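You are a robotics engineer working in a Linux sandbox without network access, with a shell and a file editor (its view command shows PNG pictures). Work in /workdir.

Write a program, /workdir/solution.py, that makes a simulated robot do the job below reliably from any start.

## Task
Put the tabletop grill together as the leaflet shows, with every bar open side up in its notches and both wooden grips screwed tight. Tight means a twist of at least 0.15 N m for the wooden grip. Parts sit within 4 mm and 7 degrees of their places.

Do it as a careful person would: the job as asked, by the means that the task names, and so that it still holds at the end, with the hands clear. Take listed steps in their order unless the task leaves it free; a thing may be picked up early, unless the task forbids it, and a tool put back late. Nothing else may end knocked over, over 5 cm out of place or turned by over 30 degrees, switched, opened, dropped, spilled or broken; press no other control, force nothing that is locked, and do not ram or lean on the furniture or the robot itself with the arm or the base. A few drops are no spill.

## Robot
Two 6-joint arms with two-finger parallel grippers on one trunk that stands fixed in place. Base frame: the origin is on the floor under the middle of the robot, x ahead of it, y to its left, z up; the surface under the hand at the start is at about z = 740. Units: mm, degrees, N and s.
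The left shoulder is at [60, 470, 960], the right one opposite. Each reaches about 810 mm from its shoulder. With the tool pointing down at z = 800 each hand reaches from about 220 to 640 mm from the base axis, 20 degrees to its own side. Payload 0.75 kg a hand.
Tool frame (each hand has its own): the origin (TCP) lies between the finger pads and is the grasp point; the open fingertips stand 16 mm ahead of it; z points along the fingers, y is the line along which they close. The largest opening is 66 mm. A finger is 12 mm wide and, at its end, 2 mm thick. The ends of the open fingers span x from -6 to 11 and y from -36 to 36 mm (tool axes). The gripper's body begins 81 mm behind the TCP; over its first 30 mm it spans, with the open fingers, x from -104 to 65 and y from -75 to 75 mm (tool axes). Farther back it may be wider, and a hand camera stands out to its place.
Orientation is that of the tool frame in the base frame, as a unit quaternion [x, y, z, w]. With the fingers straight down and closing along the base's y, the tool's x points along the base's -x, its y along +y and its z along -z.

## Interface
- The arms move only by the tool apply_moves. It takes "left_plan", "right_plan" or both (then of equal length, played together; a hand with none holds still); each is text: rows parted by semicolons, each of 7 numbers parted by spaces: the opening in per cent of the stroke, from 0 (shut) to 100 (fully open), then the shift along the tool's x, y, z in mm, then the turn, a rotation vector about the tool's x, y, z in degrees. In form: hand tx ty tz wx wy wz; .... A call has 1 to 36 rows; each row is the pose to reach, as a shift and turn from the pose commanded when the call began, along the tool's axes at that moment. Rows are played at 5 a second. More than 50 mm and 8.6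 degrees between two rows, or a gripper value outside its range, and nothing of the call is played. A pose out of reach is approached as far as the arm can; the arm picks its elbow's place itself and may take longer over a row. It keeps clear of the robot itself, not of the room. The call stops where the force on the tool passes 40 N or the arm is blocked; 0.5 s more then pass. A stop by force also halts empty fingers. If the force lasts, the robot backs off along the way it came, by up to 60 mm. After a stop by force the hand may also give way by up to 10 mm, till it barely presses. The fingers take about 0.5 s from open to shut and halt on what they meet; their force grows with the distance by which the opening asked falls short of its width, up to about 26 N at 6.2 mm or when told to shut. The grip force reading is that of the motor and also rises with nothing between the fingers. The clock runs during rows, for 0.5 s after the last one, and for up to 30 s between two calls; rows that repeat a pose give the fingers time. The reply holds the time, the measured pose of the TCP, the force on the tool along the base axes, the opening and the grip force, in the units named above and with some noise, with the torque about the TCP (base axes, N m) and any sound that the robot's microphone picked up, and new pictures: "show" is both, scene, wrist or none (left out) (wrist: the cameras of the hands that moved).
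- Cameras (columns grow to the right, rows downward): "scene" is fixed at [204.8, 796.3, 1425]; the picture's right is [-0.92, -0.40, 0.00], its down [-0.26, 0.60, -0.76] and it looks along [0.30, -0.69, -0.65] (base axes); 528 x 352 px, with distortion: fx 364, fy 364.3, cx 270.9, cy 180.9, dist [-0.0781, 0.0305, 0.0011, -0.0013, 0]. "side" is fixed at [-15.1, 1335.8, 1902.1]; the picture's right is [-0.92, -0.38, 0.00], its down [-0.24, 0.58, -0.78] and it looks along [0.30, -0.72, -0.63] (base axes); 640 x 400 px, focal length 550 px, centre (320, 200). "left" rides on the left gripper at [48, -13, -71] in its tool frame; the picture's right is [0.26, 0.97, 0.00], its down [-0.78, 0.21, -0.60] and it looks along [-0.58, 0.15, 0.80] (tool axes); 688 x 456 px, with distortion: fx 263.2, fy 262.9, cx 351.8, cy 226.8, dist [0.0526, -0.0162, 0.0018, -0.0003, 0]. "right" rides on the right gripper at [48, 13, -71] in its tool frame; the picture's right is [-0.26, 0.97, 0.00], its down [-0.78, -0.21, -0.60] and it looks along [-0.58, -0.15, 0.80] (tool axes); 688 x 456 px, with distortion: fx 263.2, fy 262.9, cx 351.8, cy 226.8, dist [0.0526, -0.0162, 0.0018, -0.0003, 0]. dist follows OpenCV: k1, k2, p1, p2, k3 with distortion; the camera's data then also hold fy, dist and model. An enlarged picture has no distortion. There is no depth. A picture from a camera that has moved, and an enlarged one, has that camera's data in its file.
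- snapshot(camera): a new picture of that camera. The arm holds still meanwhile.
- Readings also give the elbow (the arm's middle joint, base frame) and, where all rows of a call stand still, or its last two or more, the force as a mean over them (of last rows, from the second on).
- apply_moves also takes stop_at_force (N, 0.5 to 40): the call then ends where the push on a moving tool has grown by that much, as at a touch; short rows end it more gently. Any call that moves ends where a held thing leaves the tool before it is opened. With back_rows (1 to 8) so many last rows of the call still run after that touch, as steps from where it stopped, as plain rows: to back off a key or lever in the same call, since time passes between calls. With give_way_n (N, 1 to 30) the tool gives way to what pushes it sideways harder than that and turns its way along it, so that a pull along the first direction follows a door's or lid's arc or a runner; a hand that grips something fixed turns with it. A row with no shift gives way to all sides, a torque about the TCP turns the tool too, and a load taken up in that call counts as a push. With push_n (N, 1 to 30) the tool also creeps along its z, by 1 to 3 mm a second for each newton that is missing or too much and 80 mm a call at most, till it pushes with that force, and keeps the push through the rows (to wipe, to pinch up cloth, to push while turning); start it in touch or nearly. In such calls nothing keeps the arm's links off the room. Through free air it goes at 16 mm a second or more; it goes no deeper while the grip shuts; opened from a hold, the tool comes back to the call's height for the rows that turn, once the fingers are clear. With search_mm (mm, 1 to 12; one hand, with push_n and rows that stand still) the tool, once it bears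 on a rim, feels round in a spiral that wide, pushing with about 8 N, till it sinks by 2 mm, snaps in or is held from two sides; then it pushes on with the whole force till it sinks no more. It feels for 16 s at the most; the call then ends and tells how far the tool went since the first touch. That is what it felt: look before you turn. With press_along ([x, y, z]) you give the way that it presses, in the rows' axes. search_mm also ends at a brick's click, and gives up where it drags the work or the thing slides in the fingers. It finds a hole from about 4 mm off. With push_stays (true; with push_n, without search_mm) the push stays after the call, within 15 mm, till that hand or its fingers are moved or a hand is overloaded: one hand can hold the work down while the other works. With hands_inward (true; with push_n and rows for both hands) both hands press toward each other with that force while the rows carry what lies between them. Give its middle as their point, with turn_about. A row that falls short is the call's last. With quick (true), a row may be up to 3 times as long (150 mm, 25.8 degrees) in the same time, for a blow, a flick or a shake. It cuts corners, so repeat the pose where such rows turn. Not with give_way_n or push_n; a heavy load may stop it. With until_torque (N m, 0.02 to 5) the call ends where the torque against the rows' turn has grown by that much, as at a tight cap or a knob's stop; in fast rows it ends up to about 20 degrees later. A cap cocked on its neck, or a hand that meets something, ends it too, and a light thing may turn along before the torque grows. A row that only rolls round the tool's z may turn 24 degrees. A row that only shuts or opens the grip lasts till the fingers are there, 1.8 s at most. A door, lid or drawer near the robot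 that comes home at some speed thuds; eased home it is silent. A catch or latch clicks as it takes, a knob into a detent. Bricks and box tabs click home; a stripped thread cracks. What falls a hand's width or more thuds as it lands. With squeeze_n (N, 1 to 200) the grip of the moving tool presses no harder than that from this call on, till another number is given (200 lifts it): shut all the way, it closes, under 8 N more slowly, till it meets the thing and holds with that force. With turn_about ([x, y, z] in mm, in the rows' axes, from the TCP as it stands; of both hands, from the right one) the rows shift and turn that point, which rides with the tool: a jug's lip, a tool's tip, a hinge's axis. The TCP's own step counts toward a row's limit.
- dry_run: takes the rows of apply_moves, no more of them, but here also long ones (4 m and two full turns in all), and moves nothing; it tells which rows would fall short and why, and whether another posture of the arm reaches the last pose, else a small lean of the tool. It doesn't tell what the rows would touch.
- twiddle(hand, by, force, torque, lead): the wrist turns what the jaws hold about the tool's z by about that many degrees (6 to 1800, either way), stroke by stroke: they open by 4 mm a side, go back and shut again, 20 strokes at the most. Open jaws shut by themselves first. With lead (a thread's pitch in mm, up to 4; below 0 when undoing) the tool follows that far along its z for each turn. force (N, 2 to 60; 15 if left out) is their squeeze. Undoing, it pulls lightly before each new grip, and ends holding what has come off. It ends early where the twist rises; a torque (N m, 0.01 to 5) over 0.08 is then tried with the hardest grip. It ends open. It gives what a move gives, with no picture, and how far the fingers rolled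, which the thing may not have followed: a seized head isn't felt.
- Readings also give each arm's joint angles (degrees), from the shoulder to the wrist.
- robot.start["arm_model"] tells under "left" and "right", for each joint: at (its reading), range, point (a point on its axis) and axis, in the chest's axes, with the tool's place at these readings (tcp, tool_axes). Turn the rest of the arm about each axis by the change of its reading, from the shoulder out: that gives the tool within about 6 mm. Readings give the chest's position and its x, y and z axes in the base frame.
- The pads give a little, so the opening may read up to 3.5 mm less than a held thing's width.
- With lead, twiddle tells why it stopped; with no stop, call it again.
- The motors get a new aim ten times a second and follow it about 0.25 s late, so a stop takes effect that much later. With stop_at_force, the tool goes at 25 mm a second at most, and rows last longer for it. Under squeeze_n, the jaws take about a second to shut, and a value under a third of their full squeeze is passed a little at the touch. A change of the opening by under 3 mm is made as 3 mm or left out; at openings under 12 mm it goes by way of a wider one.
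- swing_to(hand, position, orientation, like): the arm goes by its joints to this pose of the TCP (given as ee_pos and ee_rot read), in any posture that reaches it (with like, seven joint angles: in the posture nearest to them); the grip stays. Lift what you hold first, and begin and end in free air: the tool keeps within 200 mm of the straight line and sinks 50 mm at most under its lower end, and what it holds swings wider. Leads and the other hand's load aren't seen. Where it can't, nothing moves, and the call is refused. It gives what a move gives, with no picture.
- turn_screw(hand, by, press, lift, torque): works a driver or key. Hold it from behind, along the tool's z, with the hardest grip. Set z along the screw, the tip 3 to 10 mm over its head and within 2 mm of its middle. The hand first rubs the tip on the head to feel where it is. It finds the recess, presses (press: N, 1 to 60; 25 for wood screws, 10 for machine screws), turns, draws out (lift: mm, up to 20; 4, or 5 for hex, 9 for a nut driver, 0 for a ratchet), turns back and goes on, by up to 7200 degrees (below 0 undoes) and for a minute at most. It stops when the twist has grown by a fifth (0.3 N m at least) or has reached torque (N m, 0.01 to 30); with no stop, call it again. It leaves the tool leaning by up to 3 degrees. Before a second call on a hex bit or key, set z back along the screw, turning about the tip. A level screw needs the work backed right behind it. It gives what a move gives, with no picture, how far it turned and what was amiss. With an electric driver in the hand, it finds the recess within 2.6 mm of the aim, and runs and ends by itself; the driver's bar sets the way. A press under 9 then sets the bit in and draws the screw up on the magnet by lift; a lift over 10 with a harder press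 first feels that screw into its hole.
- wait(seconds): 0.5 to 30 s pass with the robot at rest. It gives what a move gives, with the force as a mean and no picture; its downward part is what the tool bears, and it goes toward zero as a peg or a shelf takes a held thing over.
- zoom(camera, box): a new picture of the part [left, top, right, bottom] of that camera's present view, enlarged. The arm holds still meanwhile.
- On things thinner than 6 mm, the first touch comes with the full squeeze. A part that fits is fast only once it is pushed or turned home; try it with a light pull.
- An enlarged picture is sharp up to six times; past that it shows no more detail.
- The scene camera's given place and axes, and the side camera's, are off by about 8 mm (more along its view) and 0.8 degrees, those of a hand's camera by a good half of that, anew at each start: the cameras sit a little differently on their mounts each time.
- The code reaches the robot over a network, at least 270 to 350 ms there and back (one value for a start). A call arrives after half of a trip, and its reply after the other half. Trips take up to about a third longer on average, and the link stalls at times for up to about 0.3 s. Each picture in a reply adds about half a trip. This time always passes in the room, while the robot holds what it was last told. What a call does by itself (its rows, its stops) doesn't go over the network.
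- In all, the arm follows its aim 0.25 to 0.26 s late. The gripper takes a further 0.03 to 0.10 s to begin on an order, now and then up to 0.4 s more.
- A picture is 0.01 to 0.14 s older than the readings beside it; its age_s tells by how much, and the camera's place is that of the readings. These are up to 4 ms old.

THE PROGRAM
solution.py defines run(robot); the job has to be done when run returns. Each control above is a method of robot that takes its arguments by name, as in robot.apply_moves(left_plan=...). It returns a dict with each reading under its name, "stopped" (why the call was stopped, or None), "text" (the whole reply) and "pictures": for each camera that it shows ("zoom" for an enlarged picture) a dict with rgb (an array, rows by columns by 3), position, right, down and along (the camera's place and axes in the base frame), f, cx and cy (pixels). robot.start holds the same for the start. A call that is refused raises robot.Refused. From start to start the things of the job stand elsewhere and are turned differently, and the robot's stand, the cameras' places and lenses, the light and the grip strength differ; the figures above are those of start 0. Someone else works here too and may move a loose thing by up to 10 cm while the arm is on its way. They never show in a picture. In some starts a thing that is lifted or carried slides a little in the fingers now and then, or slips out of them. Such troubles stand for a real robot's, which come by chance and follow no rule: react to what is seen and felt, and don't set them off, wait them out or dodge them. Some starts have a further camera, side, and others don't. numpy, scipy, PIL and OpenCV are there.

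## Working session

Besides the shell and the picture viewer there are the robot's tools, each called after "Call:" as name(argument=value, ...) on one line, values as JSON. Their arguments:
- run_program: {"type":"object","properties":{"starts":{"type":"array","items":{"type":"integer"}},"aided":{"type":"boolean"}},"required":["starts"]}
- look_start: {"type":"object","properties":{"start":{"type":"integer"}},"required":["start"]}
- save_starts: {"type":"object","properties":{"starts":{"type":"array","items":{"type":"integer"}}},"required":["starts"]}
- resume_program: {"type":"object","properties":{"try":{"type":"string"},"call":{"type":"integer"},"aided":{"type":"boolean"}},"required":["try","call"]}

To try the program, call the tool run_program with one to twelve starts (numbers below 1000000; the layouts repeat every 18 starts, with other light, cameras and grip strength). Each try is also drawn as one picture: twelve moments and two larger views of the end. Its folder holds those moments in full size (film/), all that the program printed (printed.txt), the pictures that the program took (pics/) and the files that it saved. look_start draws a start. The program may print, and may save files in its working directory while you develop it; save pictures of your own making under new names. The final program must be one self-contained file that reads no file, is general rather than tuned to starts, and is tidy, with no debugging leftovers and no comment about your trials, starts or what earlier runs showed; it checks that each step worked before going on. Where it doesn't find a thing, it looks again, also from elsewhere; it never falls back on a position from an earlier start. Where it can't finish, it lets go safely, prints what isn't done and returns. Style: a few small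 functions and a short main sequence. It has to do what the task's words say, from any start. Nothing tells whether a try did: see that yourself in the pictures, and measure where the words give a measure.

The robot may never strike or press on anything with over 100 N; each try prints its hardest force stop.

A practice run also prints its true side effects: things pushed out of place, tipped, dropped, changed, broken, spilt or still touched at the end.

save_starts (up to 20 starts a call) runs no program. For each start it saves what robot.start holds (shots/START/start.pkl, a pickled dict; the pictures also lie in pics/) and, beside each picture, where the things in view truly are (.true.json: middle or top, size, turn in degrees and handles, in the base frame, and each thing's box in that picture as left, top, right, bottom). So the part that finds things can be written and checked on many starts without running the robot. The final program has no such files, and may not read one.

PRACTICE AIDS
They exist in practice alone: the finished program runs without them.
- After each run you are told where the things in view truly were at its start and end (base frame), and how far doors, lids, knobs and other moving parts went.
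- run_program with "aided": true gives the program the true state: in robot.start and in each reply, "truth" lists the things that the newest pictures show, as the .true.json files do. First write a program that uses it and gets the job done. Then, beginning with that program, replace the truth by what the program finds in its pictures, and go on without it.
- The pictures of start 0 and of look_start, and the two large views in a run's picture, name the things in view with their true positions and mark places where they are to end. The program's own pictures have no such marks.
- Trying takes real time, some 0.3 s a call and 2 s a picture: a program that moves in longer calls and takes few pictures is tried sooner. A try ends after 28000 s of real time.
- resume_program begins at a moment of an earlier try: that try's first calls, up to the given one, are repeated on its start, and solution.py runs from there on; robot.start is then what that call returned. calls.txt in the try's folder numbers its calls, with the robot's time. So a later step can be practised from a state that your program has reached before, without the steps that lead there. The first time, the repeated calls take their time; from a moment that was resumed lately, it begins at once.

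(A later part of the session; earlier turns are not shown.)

Call:
run_program(starts=[162,165,166,167,168,169,171,172,174,176])

```text
start 162: the program ran to its end; ended at 1725 s after 867 calls; force stops 0; side effects: none; picture: runs/036_start162/film.png
truly, at the start (base frame, mm): grill firebox middle [519.0, 34.0, 787.0], turned -177.0 degrees; grill bar middle [562.0, 484.0, 761.0], turned -105.0 degrees; grill bar middle [554.0, 455.0, 761.0], turned -105.0 degrees; grill bar middle [546.0, 426.0, 761.0], turned -105.0 degrees; grill bar middle [538.0, 397.0, 761.0], turned -105.0 degrees; grill bar middle [530.0, 368.0, 761.0], turned -105.0 degrees; grill bar middle [522.0, 339.0, 761.0], turned -105.0 degrees; grill bar middle [514.0, 310.0, 761.0], turned -105.0 degrees; notched bearer middle [517.0, -157.0, 766.0], turned -6.0 degrees; notched bearer middle [513.0, -195.0, 766.0], turned -6.0 degrees; grease gutter middle [509.0, -237.0, 756.0], turned -6.0 degrees; coal pan middle [441.0, -309.0, 767.0], turned -6.0 degrees; grease cup middle [569.0, -317.0, 765.0], turned -96.0 degrees; wooden grip middle [628.0, -298.0, 773.0], turned -96.0 degrees; wooden grip middle [623.0, -348.0, 773.0], turned -96.0 degrees; grill parts board middle [507.0, -251.0, 750.0], turned -96.0 degrees
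truly, at the end (base frame, mm): grill firebox middle [427.0, 88.0, 787.0], turned -107.0 degrees; grill bar middle [471.0, 169.0, 845.0], turned -107.0 degrees; grill bar middle [455.0, 111.0, 845.0], turned -107.0 degrees; grill bar middle [463.0, 140.0, 845.0], turned -107.0 degrees; grill bar middle [427.0, 25.0, 845.0], turned -107.0 degrees; grill bar middle [444.0, 83.0, 845.0], turned -107.0 degrees; grill bar middle [436.0, 54.0, 845.0], turned -107.0 degrees; grill bar middle [419.0, -3.0, 845.0], turned -107.0 degrees; notched bearer middle [492.0, 68.0, 830.0], turned 73.0 degrees; notched bearer middle [396.0, 98.0, 830.0], turned 73.0 degrees; grease gutter middle [359.0, 109.0, 826.0], turned 73.0 degrees; coal pan middle [443.0, 85.0, 808.0], turned -107.0 degrees; grease cup middle [353.0, 112.0, 776.0], turned -56.0 degrees; wooden grip middle [377.0, -72.0, 784.0], turned 33.0 degrees; wooden grip middle [477.0, 249.0, 784.0], turned -113.0 degrees; grill bar board middle [537.0, 396.0, 751.0], turned -105.0 degrees
A step failed: the fingers shut to 0.0 mm on the grease gutter
The grill is put together.

start 165: the program ran to its end; ended at 1873 s after 930 calls; force stops 0; side effects: none; picture: runs/036_start165/film.png
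truly, at the start (base frame, mm): grill firebox middle [616.0, 85.0, 787.0], turned -90.0 degrees; grill bar middle [500.0, 545.0, 755.0], turned 69.0 degrees; grill bar middle [523.0, 483.0, 761.0], turned -97.0 degrees; grill bar middle [520.0, 453.0, 761.0], turned -97.0 degrees; grill bar middle [516.0, 423.0, 761.0], turned -97.0 degrees; grill bar middle [513.0, 394.0, 761.0], turned -97.0 degrees; grill bar middle [510.0, 364.0, 761.0], turned -97.0 degrees; grill bar middle [506.0, 334.0, 761.0], turned -97.0 degrees; notched bearer middle [542.0, -154.0, 766.0], turned -2.0 degrees; notched bearer middle [540.0, -192.0, 766.0], turned -2.0 degrees; grease gutter middle [539.0, -234.0, 756.0], turned -2.0 degrees; coal pan middle [463.0, -353.0, 767.0], turned 139.0 degrees; grease cup middle [604.0, -310.0, 765.0], turned -92.0 degrees; wooden grip middle [724.0, -276.0, 754.0], turned 169.0 degrees; wooden grip middle [660.0, -337.0, 773.0], turned -92.0 degrees; grill parts board middle [538.0, -248.0, 750.0], turned -92.0 degrees
truly, at the end (base frame, mm): grill firebox middle [440.0, 85.0, 787.0], turned -90.0 degrees; grill bar middle [458.0, -4.0, 846.0], turned -91.0 degrees; grill bar middle [455.0, 176.0, 846.0], turned -91.0 degrees; grill bar middle [457.0, 146.0, 846.0], turned -91.0 degrees; grill bar middle [457.0, 56.0, 846.0], turned -91.0 degrees; grill bar middle [458.0, 26.0, 846.0], turned -91.0 degrees; grill bar middle [458.0, 86.0, 846.0], turned -91.0 degrees; grill bar middle [457.0, 116.0, 846.0], turned -91.0 degrees; notched bearer middle [508.0, 85.0, 830.0], turned 90.0 degrees; notched bearer middle [407.0, 86.0, 831.0], turned 90.0 degrees; grease gutter middle [368.0, 86.0, 826.0], turned 90.0 degrees; coal pan middle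 [457.0, 86.0, 808.0], turned -90.0 degrees; grease cup middle [362.0, 86.0, 776.0], turned -52.0 degrees; wooden grip middle [439.0, 253.0, 784.0], turned -157.0 degrees; wooden grip middle [441.0, -83.0, 784.0], turned -22.0 degrees; grill bar board middle [515.0, 424.0, 751.0], turned -97.0 degrees
A step failed: no wooden grip could be taken to its place
A step failed: no wooden grip could be taken to its place
A step failed: no wooden grip could be taken to its place
A step failed: no wooden grip could be taken to its place
A step failed: no wooden grip could be taken to its place
A step failed: no wooden grip could be taken to its place
A step failed: no wooden grip could be taken to its place
The grill is put together.

start 166: the program ran to its end; ended at 1833 s after 893 calls; force stops 0; side effects: none; picture: runs/036_start166/film.png
truly, at the start (base frame, mm): grill firebox middle [412.0, 11.0, 787.0], turned -24.0 degrees; grill bar middle [446.0, 430.0, 761.0], turned -119.0 degrees; grill bar middle [432.0, 404.0, 761.0], turned -119.0 degrees; grill bar middle [417.0, 377.0, 761.0], turned -119.0 degrees; grill bar middle [403.0, 351.0, 761.0], turned -119.0 degrees; grill bar middle [388.0, 325.0, 761.0], turned -119.0 degrees; grill bar middle [374.0, 299.0, 761.0], turned -119.0 degrees; grill bar middle [360.0, 272.0, 761.0], turned -119.0 degrees; notched bearer middle [400.0, -201.0, 766.0], turned 0.0 degrees; notched bearer middle [400.0, -239.0, 766.0], turned 0.0 degrees; grease gutter middle [400.0, -281.0, 756.0], turned 0.0 degrees; coal pan middle [346.0, -403.0, 767.0], turned 98.0 degrees; grease cup middle [439.0, -341.0, 765.0], turned 19.0 degrees; wooden grip middle [544.0, -323.0, 762.0], turned -116.0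 degrees; wooden grip middle [525.0, -380.0, 773.0], turned -90.0 degrees; grill bar board middle [403.0, 351.0, 751.0], turned -119.0 degrees
truly, at the end (base frame, mm): grill firebox middle [385.0, 34.0, 787.0], turned -53.0 degrees; grill bar middle [382.0, 69.0, 845.0], turned -53.0 degrees; grill bar middle [345.0, 117.0, 845.0], turned -53.0 degrees; grill bar middle [363.0, 93.0, 845.0], turned -53.0 degrees; grill bar middle [398.0, 44.0, 845.0], turned -53.0 degrees; grill bar middle [417.0, 21.0, 845.0], turned 127.0 degrees; grill bar middle [453.0, -27.0, 845.0], turned -53.0 degrees; grill bar middle [436.0, -3.0, 845.0], turned -53.0 degrees; notched bearer middle [360.0, 15.0, 830.0], turned -53.0 degrees; notched bearer middle [439.0, 75.0, 830.0], turned -53.0 degrees; grease gutter middle [330.0, -8.0, 826.0], turned -53.0 degrees; coal pan middle [398.0, 46.0, 808.0], turned -53.0 degrees; grease cup middle [323.0, -12.0, 776.0], turned 35.0 degrees; wooden grip middle [486.0, -100.0, 784.0], turned -137.0 degrees; wooden grip middle [284.0, 168.0, 784.0], turned -94.0 degrees; grill bar board middle [402.0, 350.0, 751.0], turned -119.0 degrees
A step failed: the fingers shut to 0.0 mm on the wooden grip
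The grill is put together.

start 167: the program ran to its end; ended at 1478 s after 746 calls; force stops 0; side effects: none; picture: runs/036_start167/film.png
truly, at the start (base frame, mm): grill firebox middle [405.0, 139.0, 787.0], turned -91.0 degrees; grill bar middle [465.0, 566.0, 761.0], turned -96.0 degrees; grill bar middle [462.0, 536.0, 761.0], turned -96.0 degrees; grill bar middle [459.0, 506.0, 761.0], turned -96.0 degrees; grill bar middle [455.0, 477.0, 761.0], turned -96.0 degrees; grill bar middle [452.0, 447.0, 761.0], turned -96.0 degrees; grill bar middle [449.0, 417.0, 761.0], turned -96.0 degrees; grill bar middle [446.0, 387.0, 761.0], turned -96.0 degrees; notched bearer middle [407.0, -106.0, 766.0], turned -1.0 degrees; notched bearer middle [406.0, -144.0, 766.0], turned -1.0 degrees; grease gutter middle [406.0, -186.0, 756.0], turned -1.0 degrees; coal pan middle [300.0, -304.0, 767.0], turned 36.0 degrees; grease cup middle [461.0, -295.0, 765.0], turned 4.0 degrees; wooden grip middle [530.0, -236.0, 773.0], turned -91.0 degrees; wooden grip middle [530.0, -286.0, 773.0], turned -91.0 degrees; grill parts board middle [406.0, -200.0, 750.0], turned -91.0 degrees
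truly, at the end (base frame, mm): grill firebox middle [315.0, 141.0, 787.0], turned -89.0 degrees; grill bar middle [332.0, 141.0, 845.0], turned -89.0 degrees; grill bar middle [332.0, 231.0, 845.0], turned -89.0 degrees; grill bar middle [333.0, 171.0, 845.0], turned -89.0 degrees; grill bar middle [332.0, 201.0, 845.0], turned -89.0 degrees; grill bar middle [335.0, 51.0, 845.0], turned -89.0 degrees; grill bar middle [334.0, 81.0, 845.0], turned 91.0 degrees; grill bar middle [334.0, 111.0, 845.0], turned -89.0 degrees; notched bearer middle [383.0, 142.0, 830.0], turned 91.0 degrees; notched bearer middle [283.0, 140.0, 830.0], turned 91.0 degrees; grease gutter middle [245.0, 140.0, 826.0], turned -89.0 degrees; coal pan middle [333.0, 143.0, 808.0], turned -89.0 degrees; grease cup middle [237.0, 138.0, 776.0], turned -68.0 degrees; wooden grip middle [311.0, 309.0, 784.0], turned 111.0 degrees; wooden grip middle [319.0, -27.0, 784.0], turned -14.0 degrees; grill bar board middle [456.0, 477.0, 751.0], turned -96.0 degrees
The grill is put together.

start 168: the program ran to its end; ended at 1824 s after 939 calls; force stops 0; side effects: none; picture: runs/036_start168/film.png
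truly, at the start (base frame, mm): grill firebox middle [428.0, -60.0, 787.0], turned 6.0 degrees; grill bar middle [328.0, 393.0, 761.0], turned -93.0 degrees; grill bar middle [326.0, 363.0, 761.0], turned -93.0 degrees; grill bar middle [325.0, 333.0, 761.0], turned -93.0 degrees; grill bar middle [323.0, 303.0, 761.0], turned -93.0 degrees; grill bar middle [322.0, 273.0, 761.0], turned -93.0 degrees; grill bar middle [320.0, 243.0, 761.0], turned -93.0 degrees; grill bar middle [318.0, 213.0, 761.0], turned -93.0 degrees; notched bearer middle [410.0, -258.0, 766.0], turned -2.0 degrees; notched bearer middle [409.0, -296.0, 766.0], turned -2.0 degrees; grease gutter middle [408.0, -338.0, 756.0], turned -2.0 degrees; coal pan middle [345.0, -414.0, 767.0], turned -2.0 degrees; grease cup middle [473.0, -414.0, 765.0], turned -92.0 degrees; wooden grip middle [531.0, -391.0, 773.0], turned -92.0 degrees; wooden grip middle [529.0, -441.0, 773.0], turned -92.0 degrees; grill bar board middle [323.0, 303.0, 751.0], turned -93.0 degrees
truly, at the end (base frame, mm): grill firebox middle [398.0, -26.0, 787.0], turned -44.0 degrees; grill bar middle [346.0, 49.0, 846.0], turned 135.0 degrees; grill bar middle [367.0, 28.0, 846.0], turned 135.0 degrees; grill bar middle [390.0, 8.0, 846.0], turned 135.0 degrees; grill bar middle [410.0, -15.0, 846.0], turned 135.0 degrees; grill bar middle [432.0, -35.0, 846.0], turned 135.0 degrees; grill bar middle [475.0, -77.0, 846.0], turned 135.0 degrees; grill bar middle [454.0, -55.0, 846.0], turned 135.0 degrees; notched bearer middle [446.0, 22.0, 830.0], turned 136.0 degrees; notched bearer middle [375.0, -50.0, 830.0], turned 136.0 degrees; grease gutter middle [350.0, -77.0, 826.0], turned -44.0 degrees; coal pan middle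 [411.0, -14.0, 808.0], turned -44.0 degrees; grease cup middle [344.0, -82.0, 776.0], turned -49.0 degrees; wooden grip middle [278.0, 91.0, 784.0], turned -86.0 degrees; wooden grip middle [518.0, -144.0, 784.0], turned -119.0 degrees; grill parts board middle [406.0, -354.0, 750.0], turned -92.0 degrees
The grill is put together.

start 169: the program ran to its end; ended at 3005 s after 1258 calls; force stops 0; side effects: none; picture: runs/036_start169/film.png
truly, at the start (base frame, mm): grill firebox middle [424.0, 80.0, 787.0], turned 175.0 degrees; grill bar middle [338.0, 504.0, 761.0], turned -81.0 degrees; grill bar middle [342.0, 474.0, 761.0], turned -81.0 degrees; grill bar middle [347.0, 444.0, 761.0], turned -81.0 degrees; grill bar middle [351.0, 415.0, 761.0], turned -81.0 degrees; grill bar middle [356.0, 385.0, 761.0], turned -81.0 degrees; grill bar middle [360.0, 355.0, 761.0], turned -81.0 degrees; grill bar middle [364.0, 326.0, 761.0], turned -81.0 degrees; notched bearer middle [400.0, -151.0, 766.0], turned 0.0 degrees; notched bearer middle [400.0, -189.0, 766.0], turned 0.0 degrees; grease gutter middle [400.0, -231.0, 756.0], turned 0.0 degrees; coal pan middle [315.0, -328.0, 767.0], turned -6.0 degrees; grease cup middle [468.0, -305.0, 765.0], turned -90.0 degrees; wooden grip middle [525.0, -280.0, 773.0], turned -90.0 degrees; wooden grip middle [513.0, -353.0, 762.0], turned -159.0 degrees; grill bar board middle [351.0, 415.0, 751.0], turned -81.0 degrees
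truly, at the end (base frame, mm): grill firebox middle [412.0, 118.0, 787.0], turned -150.0 degrees; grill bar middle [474.0, 134.0, 846.0], turned -150.0 degrees; grill bar middle [422.0, 102.0, 846.0], turned -150.0 degrees; grill bar middle [448.0, 118.0, 846.0], turned -150.0 degrees; grill bar middle [351.0, 415.0, 761.0], turned -81.0 degrees; grill bar middle [356.0, 385.0, 761.0], turned -81.0 degrees; grill bar middle [360.0, 355.0, 761.0], turned -81.0 degrees; grill bar middle [500.0, 147.0, 846.0], turned -150.0 degrees; notched bearer middle [397.0, 147.0, 830.0], turned 30.0 degrees; notched bearer middle [447.0, 60.0, 830.0], turned -150.0 degrees; grease gutter middle [378.0, 179.0, 826.0], turned 29.0 degrees; coal pan middle [422.0, 104.0, 808.0], turned -150.0 degrees; grease cup middle [374.0, 185.0, 776.0], turned 1.0 degrees; wooden grip middle [227.0, -14.0, 754.0], turned -151.0 degrees; wooden grip middle [783.0, -148.0, 754.0], turned 24.0 degrees; grill parts board middle [400.0, -245.0, 750.0], turned -90.0 degrees
A step failed: stopped in row 13 (right hand): the held thing left the tool; the commanded pose is now the measured one
A step failed: no wooden grip could be taken to its place
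A step failed: no wooden grip could be taken to its place
A step failed: no wooden grip could be taken to its place
A step failed: no wooden grip could be taken to its place
A step failed: no wooden grip could be taken to its place
A step failed: no wooden grip could be taken to its place
A step failed: no wooden grip could be taken to its place
A step failed: the fingers have met something over the grease cup
A step failed: stopped in row 14 (left hand): the held thing left the tool; the commanded pose is now the measured one
aborted by the development hooks

start 171: the program ran to its end; ended at 1653 s after 743 calls; force stops 0; side effects: none; picture: runs/036_start171/film.png
truly, at the start (base frame, mm): grill firebox middle [415.0, -10.0, 787.0], turned -90.0 degrees; grill bar middle [499.0, 453.0, 746.0], turned -78.0 degrees; grill bar middle [455.0, 375.0, 761.0], turned -87.0 degrees; grill bar middle [456.0, 345.0, 761.0], turned -87.0 degrees; grill bar middle [458.0, 315.0, 761.0], turned -87.0 degrees; grill bar middle [460.0, 285.0, 761.0], turned -87.0 degrees; grill bar middle [462.0, 255.0, 761.0], turned -87.0 degrees; grill bar middle [464.0, 225.0, 761.0], turned -87.0 degrees; notched bearer middle [395.0, -257.0, 766.0], turned -2.0 degrees; notched bearer middle [394.0, -295.0, 766.0], turned -2.0 degrees; grease gutter middle [392.0, -337.0, 756.0], turned -2.0 degrees; coal pan middle [330.0, -413.0, 767.0], turned -2.0 degrees; grease cup middle [458.0, -413.0, 765.0], turned -92.0 degrees; wooden grip middle [516.0, -390.0, 773.0], turned -92.0 degrees; wooden grip middle [514.0, -440.0, 773.0], turned -92.0 degrees; grill bar board middle [458.0, 315.0, 751.0], turned -87.0 degrees
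truly, at the end (base frame, mm): grill firebox middle [415.0, -10.0, 787.0], turned -90.0 degrees; grill bar middle [434.0, 80.0, 845.0], turned 90.0 degrees; grill bar middle [432.0, -70.0, 845.0], turned -90.0 degrees; grill bar middle [434.0, -40.0, 845.0], turned 90.0 degrees; grill bar middle [434.0, 20.0, 845.0], turned 90.0 degrees; grill bar middle [433.0, -10.0, 845.0], turned -90.0 degrees; grill bar middle [433.0, 50.0, 845.0], turned -90.0 degrees; grill bar middle [433.0, -100.0, 845.0], turned -90.0 degrees; notched bearer middle [483.0, -10.0, 830.0], turned 90.0 degrees; notched bearer middle [383.0, -10.0, 830.0], turned 90.0 degrees; grease gutter middle [345.0, -9.0, 826.0], turned -90.0 degrees; coal pan middle [433.0, -10.0, 808.0], turned -90.0 degrees; grease cup middle [337.0, -9.0, 776.0], turned 83.0 degrees; wooden grip middle [415.0, -178.0, 784.0], turned -15.0 degrees; wooden grip middle [415.0, 158.0, 784.0], turned -60.0 degrees; grill parts board middle [392.0, -351.0, 750.0], turned -92.0 degrees
A step failed: stopped in row 8 (right hand): the held thing left the tool; the commanded pose is now the measured one
The grill is put together.

start 172: the program ran to its end; ended at 1613 s after 814 calls; force stops 0; side effects: none; picture: runs/036_start172/film.png
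truly, at the start (base frame, mm): grill firebox middle [557.0, 84.0, 787.0], turned -91.0 degrees; grill bar middle [606.0, 511.0, 761.0], turned -96.0 degrees; grill bar middle [603.0, 481.0, 761.0], turned -96.0 degrees; grill bar middle [600.0, 451.0, 761.0], turned -96.0 degrees; grill bar middle [596.0, 421.0, 761.0], turned -96.0 degrees; grill bar middle [593.0, 392.0, 761.0], turned -96.0 degrees; grill bar middle [590.0, 362.0, 761.0], turned -96.0 degrees; grill bar middle [586.0, 332.0, 761.0], turned -96.0 degrees; notched bearer middle [543.0, -160.0, 766.0], turned 3.0 degrees; notched bearer middle [546.0, -198.0, 766.0], turned 3.0 degrees; grease gutter middle [548.0, -240.0, 756.0], turned 3.0 degrees; coal pan middle [493.0, -321.0, 767.0], turned 3.0 degrees; grease cup middle [620.0, -310.0, 765.0], turned -87.0 degrees; wooden grip middle [676.0, -281.0, 773.0], turned -87.0 degrees; wooden grip middle [674.0, -348.0, 762.0], turned 135.0 degrees; grill parts board middle [549.0, -254.0, 750.0], turned -87.0 degrees
truly, at the end (base frame, mm): grill firebox middle [443.0, 62.0, 787.0], turned -88.0 degrees; grill bar middle [463.0, -29.0, 845.0], turned -88.0 degrees; grill bar middle [458.0, 151.0, 845.0], turned -88.0 degrees; grill bar middle [460.0, 91.0, 845.0], turned -88.0 degrees; grill bar middle [458.0, 121.0, 845.0], turned -88.0 degrees; grill bar middle [462.0, 1.0, 845.0], turned -88.0 degrees; grill bar middle [460.0, 61.0, 845.0], turned -88.0 degrees; grill bar middle [462.0, 31.0, 845.0], turned -88.0 degrees; notched bearer middle [511.0, 63.0, 830.0], turned 92.0 degrees; notched bearer middle [410.0, 60.0, 830.0], turned 92.0 degrees; grease gutter middle [373.0, 59.0, 826.0], turned 92.0 degrees; coal pan middle [461.0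, 62.0, 808.0], turned 91.0 degrees; grease cup middle [365.0, 60.0, 776.0], turned -98.0 degrees; wooden grip middle [438.0, 230.0, 784.0], turned -102.0 degrees; wooden grip middle [448.0, -106.0, 784.0], turned -4.0 degrees
A step failed: no wooden grip could be taken to its place
A step failed: no wooden grip could be taken to its place
The grill is put together.

start 174: the program ran to its end; ended at 1636 s after 797 calls; force stops 0; side effects: none; picture: runs/036_start174/film.png
truly, at the start (base frame, mm): grill firebox middle [425.0, -5.0, 787.0], turned 179.0 degrees; grill bar middle [457.0, 513.0, 761.0], turned -116.0 degrees; grill bar middle [444.0, 486.0, 761.0], turned -116.0 degrees; grill bar middle [431.0, 459.0, 761.0], turned -116.0 degrees; grill bar middle [418.0, 432.0, 761.0], turned -116.0 degrees; grill bar middle [405.0, 405.0, 761.0], turned -116.0 degrees; grill bar middle [392.0, 378.0, 761.0], turned -116.0 degrees; grill bar middle [378.0, 351.0, 761.0], turned -116.0 degrees; notched bearer middle [400.0, -151.0, 766.0], turned 0.0 degrees; notched bearer middle [400.0, -189.0, 766.0], turned 0.0 degrees; grease gutter middle [400.0, -231.0, 756.0], turned 0.0 degrees; coal pan middle [340.0, -309.0, 767.0], turned 0.0 degrees; grease cup middle [468.0, -305.0, 765.0], turned -90.0 degrees; wooden grip middle [525.0, -280.0, 773.0], turned -90.0 degrees; wooden grip middle [525.0, -330.0, 773.0], turned -90.0 degrees; grill parts board middle [400.0, -245.0, 750.0], turned -90.0 degrees
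truly, at the end (base frame, mm): grill firebox middle [413.0, 114.0, 787.0], turned -148.0 degrees; grill bar middle [423.0, 98.0, 846.0], turned -147.0 degrees; grill bar middle [449.0, 114.0, 846.0], turned -147.0 degrees; grill bar middle [372.0, 66.0, 846.0], turned 33.0 degrees; grill bar middle [347.0, 49.0, 846.0], turned -147.0 degrees; grill bar middle [397.0, 83.0, 846.0], turned -147.0 degrees; grill bar middle [473.0, 130.0, 846.0], turned -147.0 degrees; grill bar middle [499.0, 146.0, 846.0], turned -147.0 degrees; notched bearer middle [395.0, 141.0, 830.0], turned 32.0 degrees; notched bearer middle [450.0, 57.0, 830.0], turned -148.0 degrees; grease gutter middle [376.0, 174.0, 826.0], turned 32.0 degrees; coal pan middle [423.0, 101.0, 808.0], turned -148.0 degrees; grease cup middle [372.0, 181.0, 776.0], turned -35.0 degrees; wooden grip middle [271.0, 24.0, 784.0], turned -36.0 degrees; wooden grip middle [555.0, 203.0, 784.0], turned 32.0 degrees; grill bar board middle [417.0, 430.0, 751.0], turned -116.0 degrees
The grill is put together.

start 176: the program ran to its end; ended at 1972 s after 1005 calls; force stops 0; side effects: none; picture: runs/036_start176/film.png
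truly, at the start (base frame, mm): grill firebox middle [465.0, -132.0, 787.0], turned -178.0 degrees; grill bar middle [436.0, 325.0, 761.0], turned -113.0 degrees; grill bar middle [424.0, 297.0, 761.0], turned -113.0 degrees; grill bar middle [412.0, 270.0, 761.0], turned -113.0 degrees; grill bar middle [401.0, 242.0, 761.0], turned -113.0 degrees; grill bar middle [389.0, 215.0, 761.0], turned -113.0 degrees; grill bar middle [377.0, 187.0, 761.0], turned -113.0 degrees; grill bar middle [365.0, 159.0, 761.0], turned -113.0 degrees; notched bearer middle [473.0, -294.0, 766.0], turned -4.0 degrees; notched bearer middle [470.0, -332.0, 766.0], turned -4.0 degrees; grease gutter middle [467.0, -374.0, 756.0], turned -4.0 degrees; coal pan middle [402.0, -448.0, 767.0], turned -4.0 degrees; grease cup middle [522.0, -432.0, 765.0], turned 153.0 degrees; wooden grip middle [589.0, -432.0, 773.0], turned -94.0 degrees; wooden grip middle [513.0, -492.0, 762.0], turned -97.0 degrees; grill parts board middle [466.0, -388.0, 750.0], turned -94.0 degrees
truly, at the end (base frame, mm): grill firebox middle [412.0, -65.0, 787.0], turned 136.0 degrees; grill bar middle [443.0, -120.0, 845.0], turned 136.0 degrees; grill bar middle [465.0, -140.0, 845.0], turned 136.0 degrees; grill bar middle [400.0, -78.0, 845.0], turned 136.0 degrees; grill bar middle [422.0, -99.0, 845.0], turned 136.0 degrees; grill bar middle [379.0, -57.0, 845.0], turned 136.0 degrees; grill bar middle [335.0, -16.0, 845.0], turned 136.0 degrees; grill bar middle [357.0, -37.0, 845.0], turned 136.0 degrees; notched bearer middle [365.0, -115.0, 830.0], turned 136.0 degrees; notched bearer middle [435.0, -42.0, 830.0], turned -44.0 degrees; grease gutter middle [461.0, -15.0, 826.0], turned 137.0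 degrees; coal pan middle [401.0, -77.0, 808.0], turned 136.0 degrees; grease cup middle [467.0, -10.0, 776.0], turned 32.0 degrees; wooden grip middle [534.0, -181.0, 784.0], turned -133.0 degrees; wooden grip middle [290.0, 50.0, 784.0], turned -115.0 degrees; grill parts board middle [466.0, -390.0, 750.0], turned -94.0 degrees
A step failed: stopped in row 5 (right hand): the held thing left the tool; the commanded pose is now the measured one
The grill is put together.
```

```bash
cd /workdir && grep -av "    move\|    nudge\|  see \|  roll \|    held\|  hunt" runs/036_start169/log.txt | cut -c1-200 | head -230
```

```text
[  38   121] FOUND firebox0 c=[420.7  79.8 787.5] yaw=175.7 tilt=0.0
[  38   121] FOUND board1 c=[ 397.4 -244.3  749.7] yaw=0.3 tilt=0.0
[  38   121] FOUND rack2 c=[345.3 412.6 751. ] yaw=8.9 tilt=0.0
[  38   121] FOUND pan3 lost
[  38   121] FOUND cup4 lost
[  38   121] FOUND gutter5 lost
[  38   121] FOUND bearer6 c=[ 397.  -150.6  767.4] yaw=0.2 tilt=0.6
[  38   121] FOUND bearer7 c=[ 397.1 -188.6  767.2] yaw=0.2 tilt=0.1
[  38   121] FOUND bar8 c=[340.6 443.1 763.3] yaw=9.0 tilt=0.7
[  38   121] FOUND bar9 c=[359.3 324.6 763.1] yaw=9.0 tilt=0.9
[  38   121] FOUND bar10 c=[354.7 354.3 763.1] yaw=9.0 tilt=0.8
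[  38   121] FOUND bar11 c=[331.  502.5 760.8] yaw=9.0 tilt=0.9
[  38   121] FOUND bar12 c=[335.8 472.5 760. ] yaw=9.0 tilt=0.7
[  38   121] FOUND bar13 c=[350.  384.1 763.3] yaw=9.0 tilt=0.2
[  38   121] FOUND bar14 c=[345.4 413.5 763.2] yaw=9.0 tilt=0.5
[  38   121] FOUND grip15 c=[ 522.6 -279.2  773.9] yaw=0.3 tilt=0.3
[  38   121] FOUND grip16 lost
[  38   121] left [-0.31  0.26 -0.11  0.31  1.4   1.61 -0.14 -0.08  0.   -0.74 -2.08  0.51  0.46 -0.04 -0.3   1.76 -2.45 -0.43]
[  38   121] right [ 1.27  0.14 -0.01 -3.78  0.65  3.96 -0.16 -0.19  0.    0.26  2.59 -0.66  0.34 -0.16  0.18 -2.75  1.01 -3.38]
[  38   121] edge 187.80288723628138
[  38   121] FIND pan3 (np.float64(397.5797023881551), np.float64(-243.82770246975485))
[  38   121] FIND cup4 (np.float64(397.5797023881551), np.float64(-243.82770246975485))
[  38   121] FIND gutter5 (np.float64(397.5797023881551), np.float64(-243.82770246975485))
[  38   121] FIND grip16 (np.float64(397.36653821675355), np.float64(-244.31344912494288))
[  41   146] VERIFY pan3 [ 312.23 -328.16  747.56] 1.0
[  47   160] verified True c=[ 312.6 -327.7  767.5] yaw=-5.9 tilt=0.1
[  47   160] VERIFY cup4 [ 465.79 -304.29  747.97] 1.0
[  53   178] verified True c=[ 465.7 -304.5  765.5] yaw=21.6 tilt=0.2
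[  53   178] VERIFY gutter5 [ 397.42 -230.51  747.9 ] 1.0
[  59   197] verified True c=[ 397.3 -230.9  756.5] yaw=-179.7 tilt=0.1
[  59   197] VERIFY grip16 [ 522.38 -375.71  761.19] 0.01
[  65   219] verified True c=[ 511.5 -353.3  762.3] yaw=-147.8 tilt=90.1
[  65   219] DRAG [-75. -53.] [420.56  80.38] 175.7 to [405.36 137.32] -167.5
[  90   265] relocated firebox0 c=[404.6 135.1 787.5] yaw=-167.3 tilt=0.0
[  90   265] DRAGGED [404.63 135.05] -167.3 short 45.566426882986775
[  90   265] DRAG [ 75. -53.] [404.63 135.05] -167.3 to [432.18  93.82] -158.0
[ 106   293] relocated firebox0 c=[425.8  91.5 787.5] yaw=-159.0 tilt=0.0
[ 106   293] DRAGGED [425.82  91.46] -159.0 short 84.02420336202113
[ 106   293] DRAG [-75. -53.] [425.82  91.46] -159.0 to [405.37 117.94] -149.4
[ 121   320] relocated firebox0 c=[408.2 116.4 787.5] yaw=-149.9 tilt=0.0
[ 121   320] DRAGGED [408.19 116.37] -149.9 short 0.0
[ 121   320] route grip15 10.6 right [  0.  -0.   0.   4.   0. -37.] relay [250. -66. 740.] 1.0
[ 121   320] route grip16 27.9 right [  -0. -115.   -0.   -7.    0.  -30.] relay [383.  62. 804.] 0.0
[ 121   320] pick grip15 c=[ 522.7 -279.6  774.1] yaw=0.2 tilt=0.4
[ 130   351] picked w 25.8 [ 0.    0.01  0.    0.43  0.   -0.29]
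[ 130   351] lower grip15
[ 136   364] insert grip15 c=[250.1 -69.3 771.8] yaw=57.0 tilt=0.4
[ 142   371] inserted 1.5 grip15 [-0.1  -0.74  0.1   3.08 -0.54  1.49]
[ 142   371] let_go c=[252.  -63.7 766.5] yaw=57.0 tilt=0.7
[ 149   380] relocated grip15 c=[250.7 -66.1 766. ] yaw=56.9 tilt=0.4
[ 149   380] PUT grip15 c=[250.7 -66.1 766. ] yaw=56.9 tilt=0.4
[ 149   380] route grip15 1.1 left [  0.  -0.   0.   4.   0. -37.] goal
[ 149   380] route grip16 37.0 right [  0.  90.   0.   7.   0. -37.] relay [425. -88. 753.] -0.0
[ 149   380] route grip16 26.6 right [  0.  90.   0.   7.   0. -37.] relay [526. -90. 753.] -0.0
[ 149   380] pick grip16 c=[ 511.4 -353.5  762.2] yaw=81.4 tilt=89.9
[ 157   410] picked w 26.2 [ 0.    0.05  0.   -0.43  0.   -0.13]
[ 157   410] lower grip16
[ 158   414] STOPPED apply_moves stopped in row 13 (right hand): the held thing left the tool; the commanded pose is now the measured one
[ 158   414]   text apply_moves ['stopped in row 13 (right hand): the held thing left the tool; the commanded pose is now the measured one']
[ 158   414] TROUBLE stopped in row 13 (right hand): the held thing left the tool; the commanded pose is now the measured one
[ 165   430] FIND grip16 (np.float64(559.7736061036248), np.float64(-244.88238953566486))
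[ 205   534] VERIFY grip16 [ 170.23 -453.32  753.52] 0.0
[ 212   553] verified False lost
[ 251   655] TROUBLE no wooden grip could be taken to its place
[ 253   664] FIND grip16 (np.float64(559.7736061036248), np.float64(-244.88238953566486))
[ 336   876] TROUBLE no wooden grip could be taken to its place
[ 338   888] FIND grip16 (np.float64(559.7736061036248), np.float64(-244.88238953566486))
[ 362   949] VERIFY grip16 [ 168.1  -409.14  753.5 ] 0.0
[ 369   967] verified False lost
[ 378   994] VERIFY grip16 [ 208.38 -352.06  753.57] 0.0
[ 385  1012] verified False lost
[ 434  1141] TROUBLE no wooden grip could be taken to its place
[ 438  1158] FIND grip16 (np.float64(559.7736061036248), np.float64(-244.88238953566486))
[ 519  1383] TROUBLE no wooden grip could be taken to its place
[ 522  1399] FIND grip16 (np.float64(559.7736061036248), np.float64(-244.88238953566486))
[ 549  1465] VERIFY grip16 [ 530.15 -673.56  753.59] -0.0
[ 556  1481] verified False lost
[ 610  1633] TROUBLE no wooden grip could be taken to its place
[ 612  1644] FIND grip16 (np.float64(559.7736061036248), np.float64(-244.88238953566486))
[ 628  1685] VERIFY grip16 [572.86  65.78 753.49] -0.0
[ 634  1700] verified False lost
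[ 683  1832] VERIFY grip16 [372.71 187.62 766.1 ] 1.0
[ 689  1847] verified False lost
[ 704  1892] TROUBLE no wooden grip could be taken to its place
[ 706  1904] FIND grip16 (np.float64(559.7736061036248), np.float64(-244.88238953566486))
[ 733  1970] VERIFY grip16 [ 744.65 -534.56  753.48] -0.0
[ 739  1984] verified False lost
[ 788  2114] VERIFY grip16 [223.8  555.99 762.15] -0.01
[ 795  2137] verified False lost
[ 798  2145] TROUBLE no wooden grip could be taken to its place
[ 801  2157] route cup4 11.2 right [  0.  -0.   0.   4.   0. -20.] relay [297. -95. 740.] 1.0
[ 801  2157] pick cup4 c=[ 465.6 -305.4  765.6] yaw=21.1 tilt=0.1
[ 813  2181] picked w 31.2 [ 0.    0.59  0.   -0.13  0.    1.15]
[ 813  2181] lower cup4
[ 820  2196] insert cup4 c=[294.6 -96.8 763.1] yaw=110.8 tilt=0.5
[ 824  2202] inserted 0.4 cup4 [-0.54 -0.66  0.3   2.9  -2.11  0.38]
[ 824  2202] let_go c=[297.9 -91.9 757.4] yaw=111.1 tilt=0.9
[ 831  2210] relocated cup4 c=[297.7 -91.4 757.7] yaw=110.8 tilt=0.4
[ 831  2210] PUT cup4 c=[297.7 -91.4 757.7] yaw=110.8 tilt=0.4
[ 831  2210] route cup4 1.4 left [  0. -12.   0.  -0.   0. -20.] goal
[ 831  2210] route pan3 4.9 right [  0.  32.   0.   0.   0. -22.] goal
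[ 831  2210] pick pan3 c=[ 312.4 -329.3  767.6] yaw=-5.9 tilt=0.2
[ 841  2228] picked w 5.7 [ 0.    0.01  0.    0.21  0.   -0.34]
[ 841  2228] lower pan3
[ 850  2255] insert pan3 c=[414.1  98.8 816.5] yaw=-150.0 tilt=0.9 seat0 [ 0.62 -0.62 -0.06  4.26  1.76  7.63]
[ 857  2263] inserted -0.3 pan3 [-0.13  0.38 -0.07 -1.44  0.05 -0.28]
[ 857  2263] let_go c=[418.  102.7 808.6] yaw=-150.0 tilt=0.4 seat0 [-0.13  0.38 -0.07 -1.44  0.05 -0.28]
[ 864  2272] relocated pan3 c=[418.  102.8 808.5] yaw=-150.0 tilt=0.3 seat0 [-0.23 -0.16 -0.1  -1.36 -0.06 -0.44]
[ 864  2272] PUT pan3 c=[418.  102.8 808.5] yaw=-150.0 tilt=0.3 seat0 [-0.23 -0.16 -0.1  -1.36 -0.06 -0.44]
[ 864  2272] INSPECT
[ 870  2285] route cup4 1.4 left [  0. -12.   0.  -0.   0. -20.] goal
[ 870  2285] pick cup4 c=[297.7 -91.5 757.6] yaw=110.8 tilt=0.4
[ 880  2308] TROUBLE the fingers have met something over the grease cup
[ 884  2318] route cup4 1.7 left [  0. -12.   0.  -0.   0. -20.] goal
[ 884  2318] pick cup4 c=[297.4 -91.4 757.6] yaw=110.8 tilt=0.4
[ 893  2333] picked w 33.1 [ 0.   -0.05  0.    1.5   0.    0.98]
[ 893  2333] lower cup4
[ 901  2351] insert cup4 c=[367.6 186.8 790.8] yaw=-59.8 tilt=1.2 seat0 [-0.05  1.28  0.14 -2.31 -0.18 14.74]
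[ 907  2358] inserted 0.3 cup4 [ 0.38 -0.38 -0.32  0.99  0.49  0.32]
[ 907  2358] let_go c=[369.5 184.6 776.4] yaw=-60.3 tilt=0.6 seat0 [ 0.38 -0.38 -0.32  0.99  0.49  0.32]
[ 914  2367] relocated cup4 c=[369.1 184.5 776.3] yaw=-59.9 tilt=0.2 seat0 [0.14 0.16 0.02 0.77 0.06 0.19]
[ 914  2367] PUT cup4 c=[369.1 184.5 776.3] yaw=-59.9 tilt=0.2 seat0 [0.14 0.16 0.02 0.77 0.06 0.19]
[ 914  2367] INSPECT
[ 920  2379] route gutter5 12.0 right [  0.  16.   0.   0. -10.  -7.] relay [365.  72. 835.] 1.0
[ 920  2379] pick gutter5 c=[ 396.3 -230.5  757. ] yaw=-179.8 tilt=0.3
[ 930  2400] picked w 1.1 [ 0.   -0.02  0.   -0.92  0.   -0.12]
[ 930  2400] lower gutter5
[ 937  2418] insert gutter5 c=[364.5  68.7 846.5] yaw=-79.9 tilt=0.5
[ 943  2425] inserted 0.7 gutter5 [ 0.37  0.35 -0.21 -0.25  1.47  0.67]
[ 943  2425] let_go c=[366.2  72.5 844.1] yaw=-80.1 tilt=0.5
[ 950  2434] relocated gutter5 c=[365.1  71.4 843.8] yaw=-80.0 tilt=0.0
[ 950  2434] PUT gutter5 c=[365.1  71.4 843.8] yaw=-80.0 tilt=0.0
[ 950  2434] route gutter5 0.8 left [ 0. -0.  0.  0. 10. -6.] goal
[ 950  2434] pick gutter5 c=[365.1  71.4 843.8] yaw=-80.0 tilt=0.0
[ 964  2460] picked w 1.1 [ 0.   -0.42  0.   -0.18  0.    0.17]
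[ 964  2460] lower gutter5
[ 971  2476] insert gutter5 c=[371.1 177.5 850.6] yaw=30.8 tilt=0.4 seat0 [ 0.04  0.39  0.73 -1.78  0.52 23.95]
[ 980  2486] inserted 0.1 gutter5 [-0.31 -0.18 -0.22  0.9  -0.54  0.08]
[ 980  2486] let_go c=[373.9 177.9 826.8] yaw=29.8 tilt=0.4 seat0 [-0.31 -0.18 -0.22  0.9  -0.54  0.08]
[ 987  2495] relocated gutter5 c=[373.4 178.2 826.7] yaw=29.8 tilt=0.4 seat0 [ 0.3   0.25 -0.23  0.61  0.    0.01]
[ 987  2495] PUT gutter5 c=[373.4 178.2 826.7] yaw=29.8 tilt=0.4 seat0 [ 0.3   0.25 -0.23  0.61  0.    0.01]
[ 987  2495] INSPECT
[ 994  2512] route bearer6 10.8 right [  0. -40.   0.  15.   0. -23.] goal
[ 994  2512] route bearer7 10.9 right [  0. -40.   0.  15.   0. -23.] goal
[ 994  2512] pick bearer6 c=[ 396.4 -151.1  767.2] yaw=0.2 tilt=0.1
[1003  2531] picked w 3.8 [ 0.   -0.14  0.    0.65  0.   -1.29]
[1003  2531] lower bearer6
[1009  2544] insert bearer6 c=[390.3 143.3 852. ] yaw=30.0 tilt=0.9 seat1 [-0.4   0.74 -0.02 -2.46 -1.38 21.33]
[1032  2570] inserted 0.1 bearer6 [-0.39 -0.24 -0.33  1.48  0.23  0.13]
[1032  2570] let_go c=[392.7 146.5 830.8] yaw=29.7 tilt=0.5 seat1 [-0.39 -0.24 -0.33  1.48  0.23  0.13]
[1039  2579] relocated bearer6 c=[392.  146.1 831. ] yaw=30.1 tilt=0.4 seat1 [0.4  0.07 0.03 0.67 0.58 0.37]
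[1039  2579] PUT bearer6 c=[392.  146.1 831. ] yaw=30.1 tilt=0.4 seat1 [0.4  0.07 0.03 0.67 0.58 0.37]
[1039  2579] route bearer7 4.8 right [  0.  16.   0. -30.   0. -15.] goal
[1039  2579] pick bearer7 c=[ 396.5 -189.3  767.1] yaw=0.2 tilt=0.1
[1047  2594] picked w 3.4 [ 0.    0.12  0.    0.79  0.   -1.38]
[1047  2594] lower bearer7
[1054  2610] insert bearer7 c=[438.9  57.9 851.9] yaw=-149.9 tilt=3.6 seat0 [ 0.64 -3.48  0.04  4.01 -0.36 21.17]
[1064  2622] inserted 0.4 bearer7 [-0.17  0.48 -0.25 -1.5  -0.26  0.41]
[1064  2622] let_go c=[442.8  59.7 831.1] yaw=-150.2 tilt=0.5 seat0 [-0.17  0.48 -0.25 -1.5  -0.26  0.41]
[1071  2631] relocated bearer7 c=[442.5  59.9 831.2] yaw=-149.9 tilt=0.0 seat0 [-0.01  0.03  0.06 -1.25 -0.5   0.44]
[1071  2631] PUT bearer7 c=[442.5  59.9 831.2] yaw=-149.9 tilt=0.0 seat0 [-0.01  0.03  0.06 -1.25 -0.5   0.44]
[1071  2631] INSPECT
[1077  2644] route bar8 1.9 left [ 0. -0.  0.  0.  0. -8.] goal
[1077  2644] route bar9 1.9 left [ 0. -0.  0.  0.  0. -8.] goal
[1077  2644] route bar10 2.2 left [ 0. -0.  0. 15.  0. -8.] goal
[1077  2644] route bar11 1.9 left [ 0. -0.  0.  0.  0. -8.] goal
[1077  2644] route bar12 3.9 left [ 0. -0.  0.  0.  0. -8.] goal
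[1077  2644] route bar13 2.7 left [  0.  -8.   0. -15.   0.  -9.] goal
[1077  2644] route bar14 2.2 left [ 0. -0.  0. 15.  0. -8.] goal
[1077  2644] pick bar9 c=[358.8 324.6 762.9] yaw=8.8 tilt=0.5
[1090  2669] picked w 15.2 [ 0.   -0.57  0.    0.21  0.   -1.99]
[1090  2669] lower bar9
[1097  2682] insert bar9 c=[495.8 146.  863.8] yaw=-60.0 tilt=0.2 seat0 [ 0.26  0.03 -0.06  1.67  0.6  17.02]
[1107  2694] inserted -0.2 bar9 [ 0.16 -0.5   0.16  1.69  0.97 -0.25]
[1107  2694] let_go c=[496.1 146.3 846.5] yaw=-59.8 tilt=0.6 seat0 [ 0.16 -0.5   0.16  1.69  0.97 -0.25]
[1114  2703] relocated bar9 c=[495.6 146.6 846.8] yaw=-59.9 tilt=0.1 seat0 [-0.06 -0.    0.08  1.12  0.69 -0.  ]
[1114  2703] PUT bar9 c=[495.6 146.6 846.8] yaw=-59.9 tilt=0.1 seat0 [-0.06 -0.    0.08  1.12  0.69 -0.  ]
[1114  2703] route bar8 2.8 left [ 0. -0.  0.  0.  0. -8.] goal
[1114  2703] route bar10 3.2 left [ 0. -0.  0. 15.  0. -8.] goal
[1114  2703] route bar11 2.8 left [ 0. -0.  0.  0.  0. -8.] goal
[1114  2703] route bar12 4.8 left [ 0. -0.  0.  0.  0. -8.] goal
[1114  2703] route bar13 4.3 left [  0.  -8.   0. -15.   0.  -9.] goal
[1114  2703] route bar14 3.2 left [ 0. -0.  0. 15.  0. -8.] goal
[1114  2703] pick bar11 c=[331.2 502.7 761.5] yaw=8.8 tilt=1.2
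[1123  2723] picked w 15.2 [0.   0.15 0.   0.53 0.   0.36]
[1123  2723] lower bar11
[1126  2737] STOPPED apply_moves stopped in row 14 (left hand): the held thing left the tool; the commanded pose is now the measured one
[1126  2737]   text apply_moves ['stopped in row 14 (left hand): the held thing left the tool; the commanded pose is now the measured one']
[1126  2737] TROUBLE stopped in row 14 (left hand): the held thing left the tool; the commanded pose is now the measured one
[1131  2747] FIND bar11 (np.float64(480.15599902906), np.float64(313.5494103246473))
[1134  2751] VERIFY bar11 [452.73 396.87 764.75] 0.52
[1141  2770] verified True c=[456.1 402.1 769.1] yaw=-23.6 tilt=22.5
[1141  2770] route bar8 2.8 left [ 0. -0.  0.  0.  0. -8.] goal
[1141  2770] route bar10 3.2 left [ 0. -0.  0. 15.  0. -8.] goal
[1141  2770] route bar11 3.3 left [  0.  -8.   0. -15.   0.  -9.] goal
[1141  2770] route bar12 4.8 left [ 0. -0.  0.  0.  0. -8.] goal
[1141  2770] route bar13 3.6 left [  0.  -8.   0. -15.   0.  -9.] goal
[1141  2770] route bar14 3.2 left [ 0. -0.  0. 15.  0. -8.] goal
[1141  2770] pick bar11 c=[456.1 402.1 769.1] yaw=-23.6 tilt=22.5
[1151  2803] picked w 15.2 [ 0.   -0.21  0.   -0.55  0.   -0.51]
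[1151  2803] lower bar11
[1157  2816] insert bar11 c=[467.7 132.5 864.9] yaw=-59.7 tilt=0.1 seat1 [ 0.12  0.13  0.24 -0.64 -0.53 18.13]
[1167  2828] inserted 0.3 bar11 [ 0.09 -0.01 -0.1  -0.55  0.55  0.27]
[1167  2828] let_go c=[468.7 132.9 847.1] yaw=-60.0 tilt=0.1 seat1 [ 0.09 -0.01 -0.1  -0.55  0.55  0.27]
[1174  2836] relocated bar11 c=[468.5 133.2 846.9] yaw=-59.9 tilt=0.2 seat1 [-0.2  -0.06  0.06 -0.9   0.51  0.06]
[1174  2836] PUT bar11 c=[468.5 133.2 846.9] yaw=-59.9 tilt=0.2 seat1 [-0.2  -0.06  0.06 -0.9   0.51  0.06]
[1174  2836] route bar8 2.8 left [ 0. -0.  0.  0.  0. -8.] goal
[1174  2836] route bar10 3.1 left [ 0. -0.  0. 15.  0. -8.] goal
[1174  2836] route bar12 4.8 left [ 0. -0.  0.  0.  0. -8.] goal
[1174  2836] route bar13 3.6 left [  0.  -8.   0. -15.   0.  -9.] goal
[1174  2836] route bar14 3.1 left [ 0. -0.  0. 15.  0. -8.] goal
[1174  2836] pick bar8 c=[340.5 443.3 762.7] yaw=8.7 tilt=0.4
[1184  2857] picked w 15.2 [ 0.    0.22  0.    0.38  0.   -0.97]
[1184  2857] lower bar8
[1192  2878] insert bar8 c=[441.2 118.1 865.6] yaw=-60.1 tilt=0.2 seat2 [-0.    0.28 -0.15 -1.55 -0.58 18.81]
[1200  2888] inserted -0.3 bar8 [ 0.18 -0.37 -0.09  0.92  0.74 -0.31]
[1200  2888] let_go c=[443.6 116.7 846.5] yaw=-60.0 tilt=0.4 seat2 [ 0.18 -0.37 -0.09  0.92  0.74 -0.31]
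[1207  2896] relocated bar8 c=[443.3 117.  846.8] yaw=-59.9 tilt=0.1 seat2 [ 0.11 -0.01  0.06  0.56  0.68 -0.05]
[1207  2896] PUT bar8 c=[443.3 117.  846.8] yaw=-59.9 tilt=0.1 seat2 [ 0.11 -0.01  0.06  0.56  0.68 -0.05]
[1207  2896] route bar10 3.9 left [  0.  -8.   0. -15.   0.  -9.] goal
[1207  2896] route bar12 1.7 left [ 0. -0.  0.  0.  0. -8.] goal
[1207  2896] route bar13 3.6 left [  0.  -8.   0. -15.   0.  -9.] goal
[1207  2896] route bar14 2.7 left [ 0. -0.  0.  0.  0. -8.] goal
[1207  2896] pick bar12 c=[335.9 472.8 761.5] yaw=8.7 tilt=0.1
[1218  2917] picked w 15.2 [ 0.   -0.21  0.   -0.41  0.   -0.57]
[1218  2917] lower bar12
[1225  2935] insert bar12 c=[412.6 103.2 864.4] yaw=-60.0 tilt=0.5 seat3 [-0.16  0.53 -0.06 -2.97 -2.87 17.58]
[1234  2946] inserted -0.0 bar12 [-0.06 -0.62 -0.17  1.24  0.65 -0.01]
[1234  2946] let_go c=[417.7 101.4 846.8] yaw=-60.1 tilt=0.7 seat3 [-0.06 -0.62 -0.17  1.24  0.65 -0.01]
[1241  2955] relocated bar12 c=[417.4 101.7 846.9] yaw=-59.9 tilt=0.2 seat3 [0.25 0.08 0.09 0.81 0.65 0.12]
```

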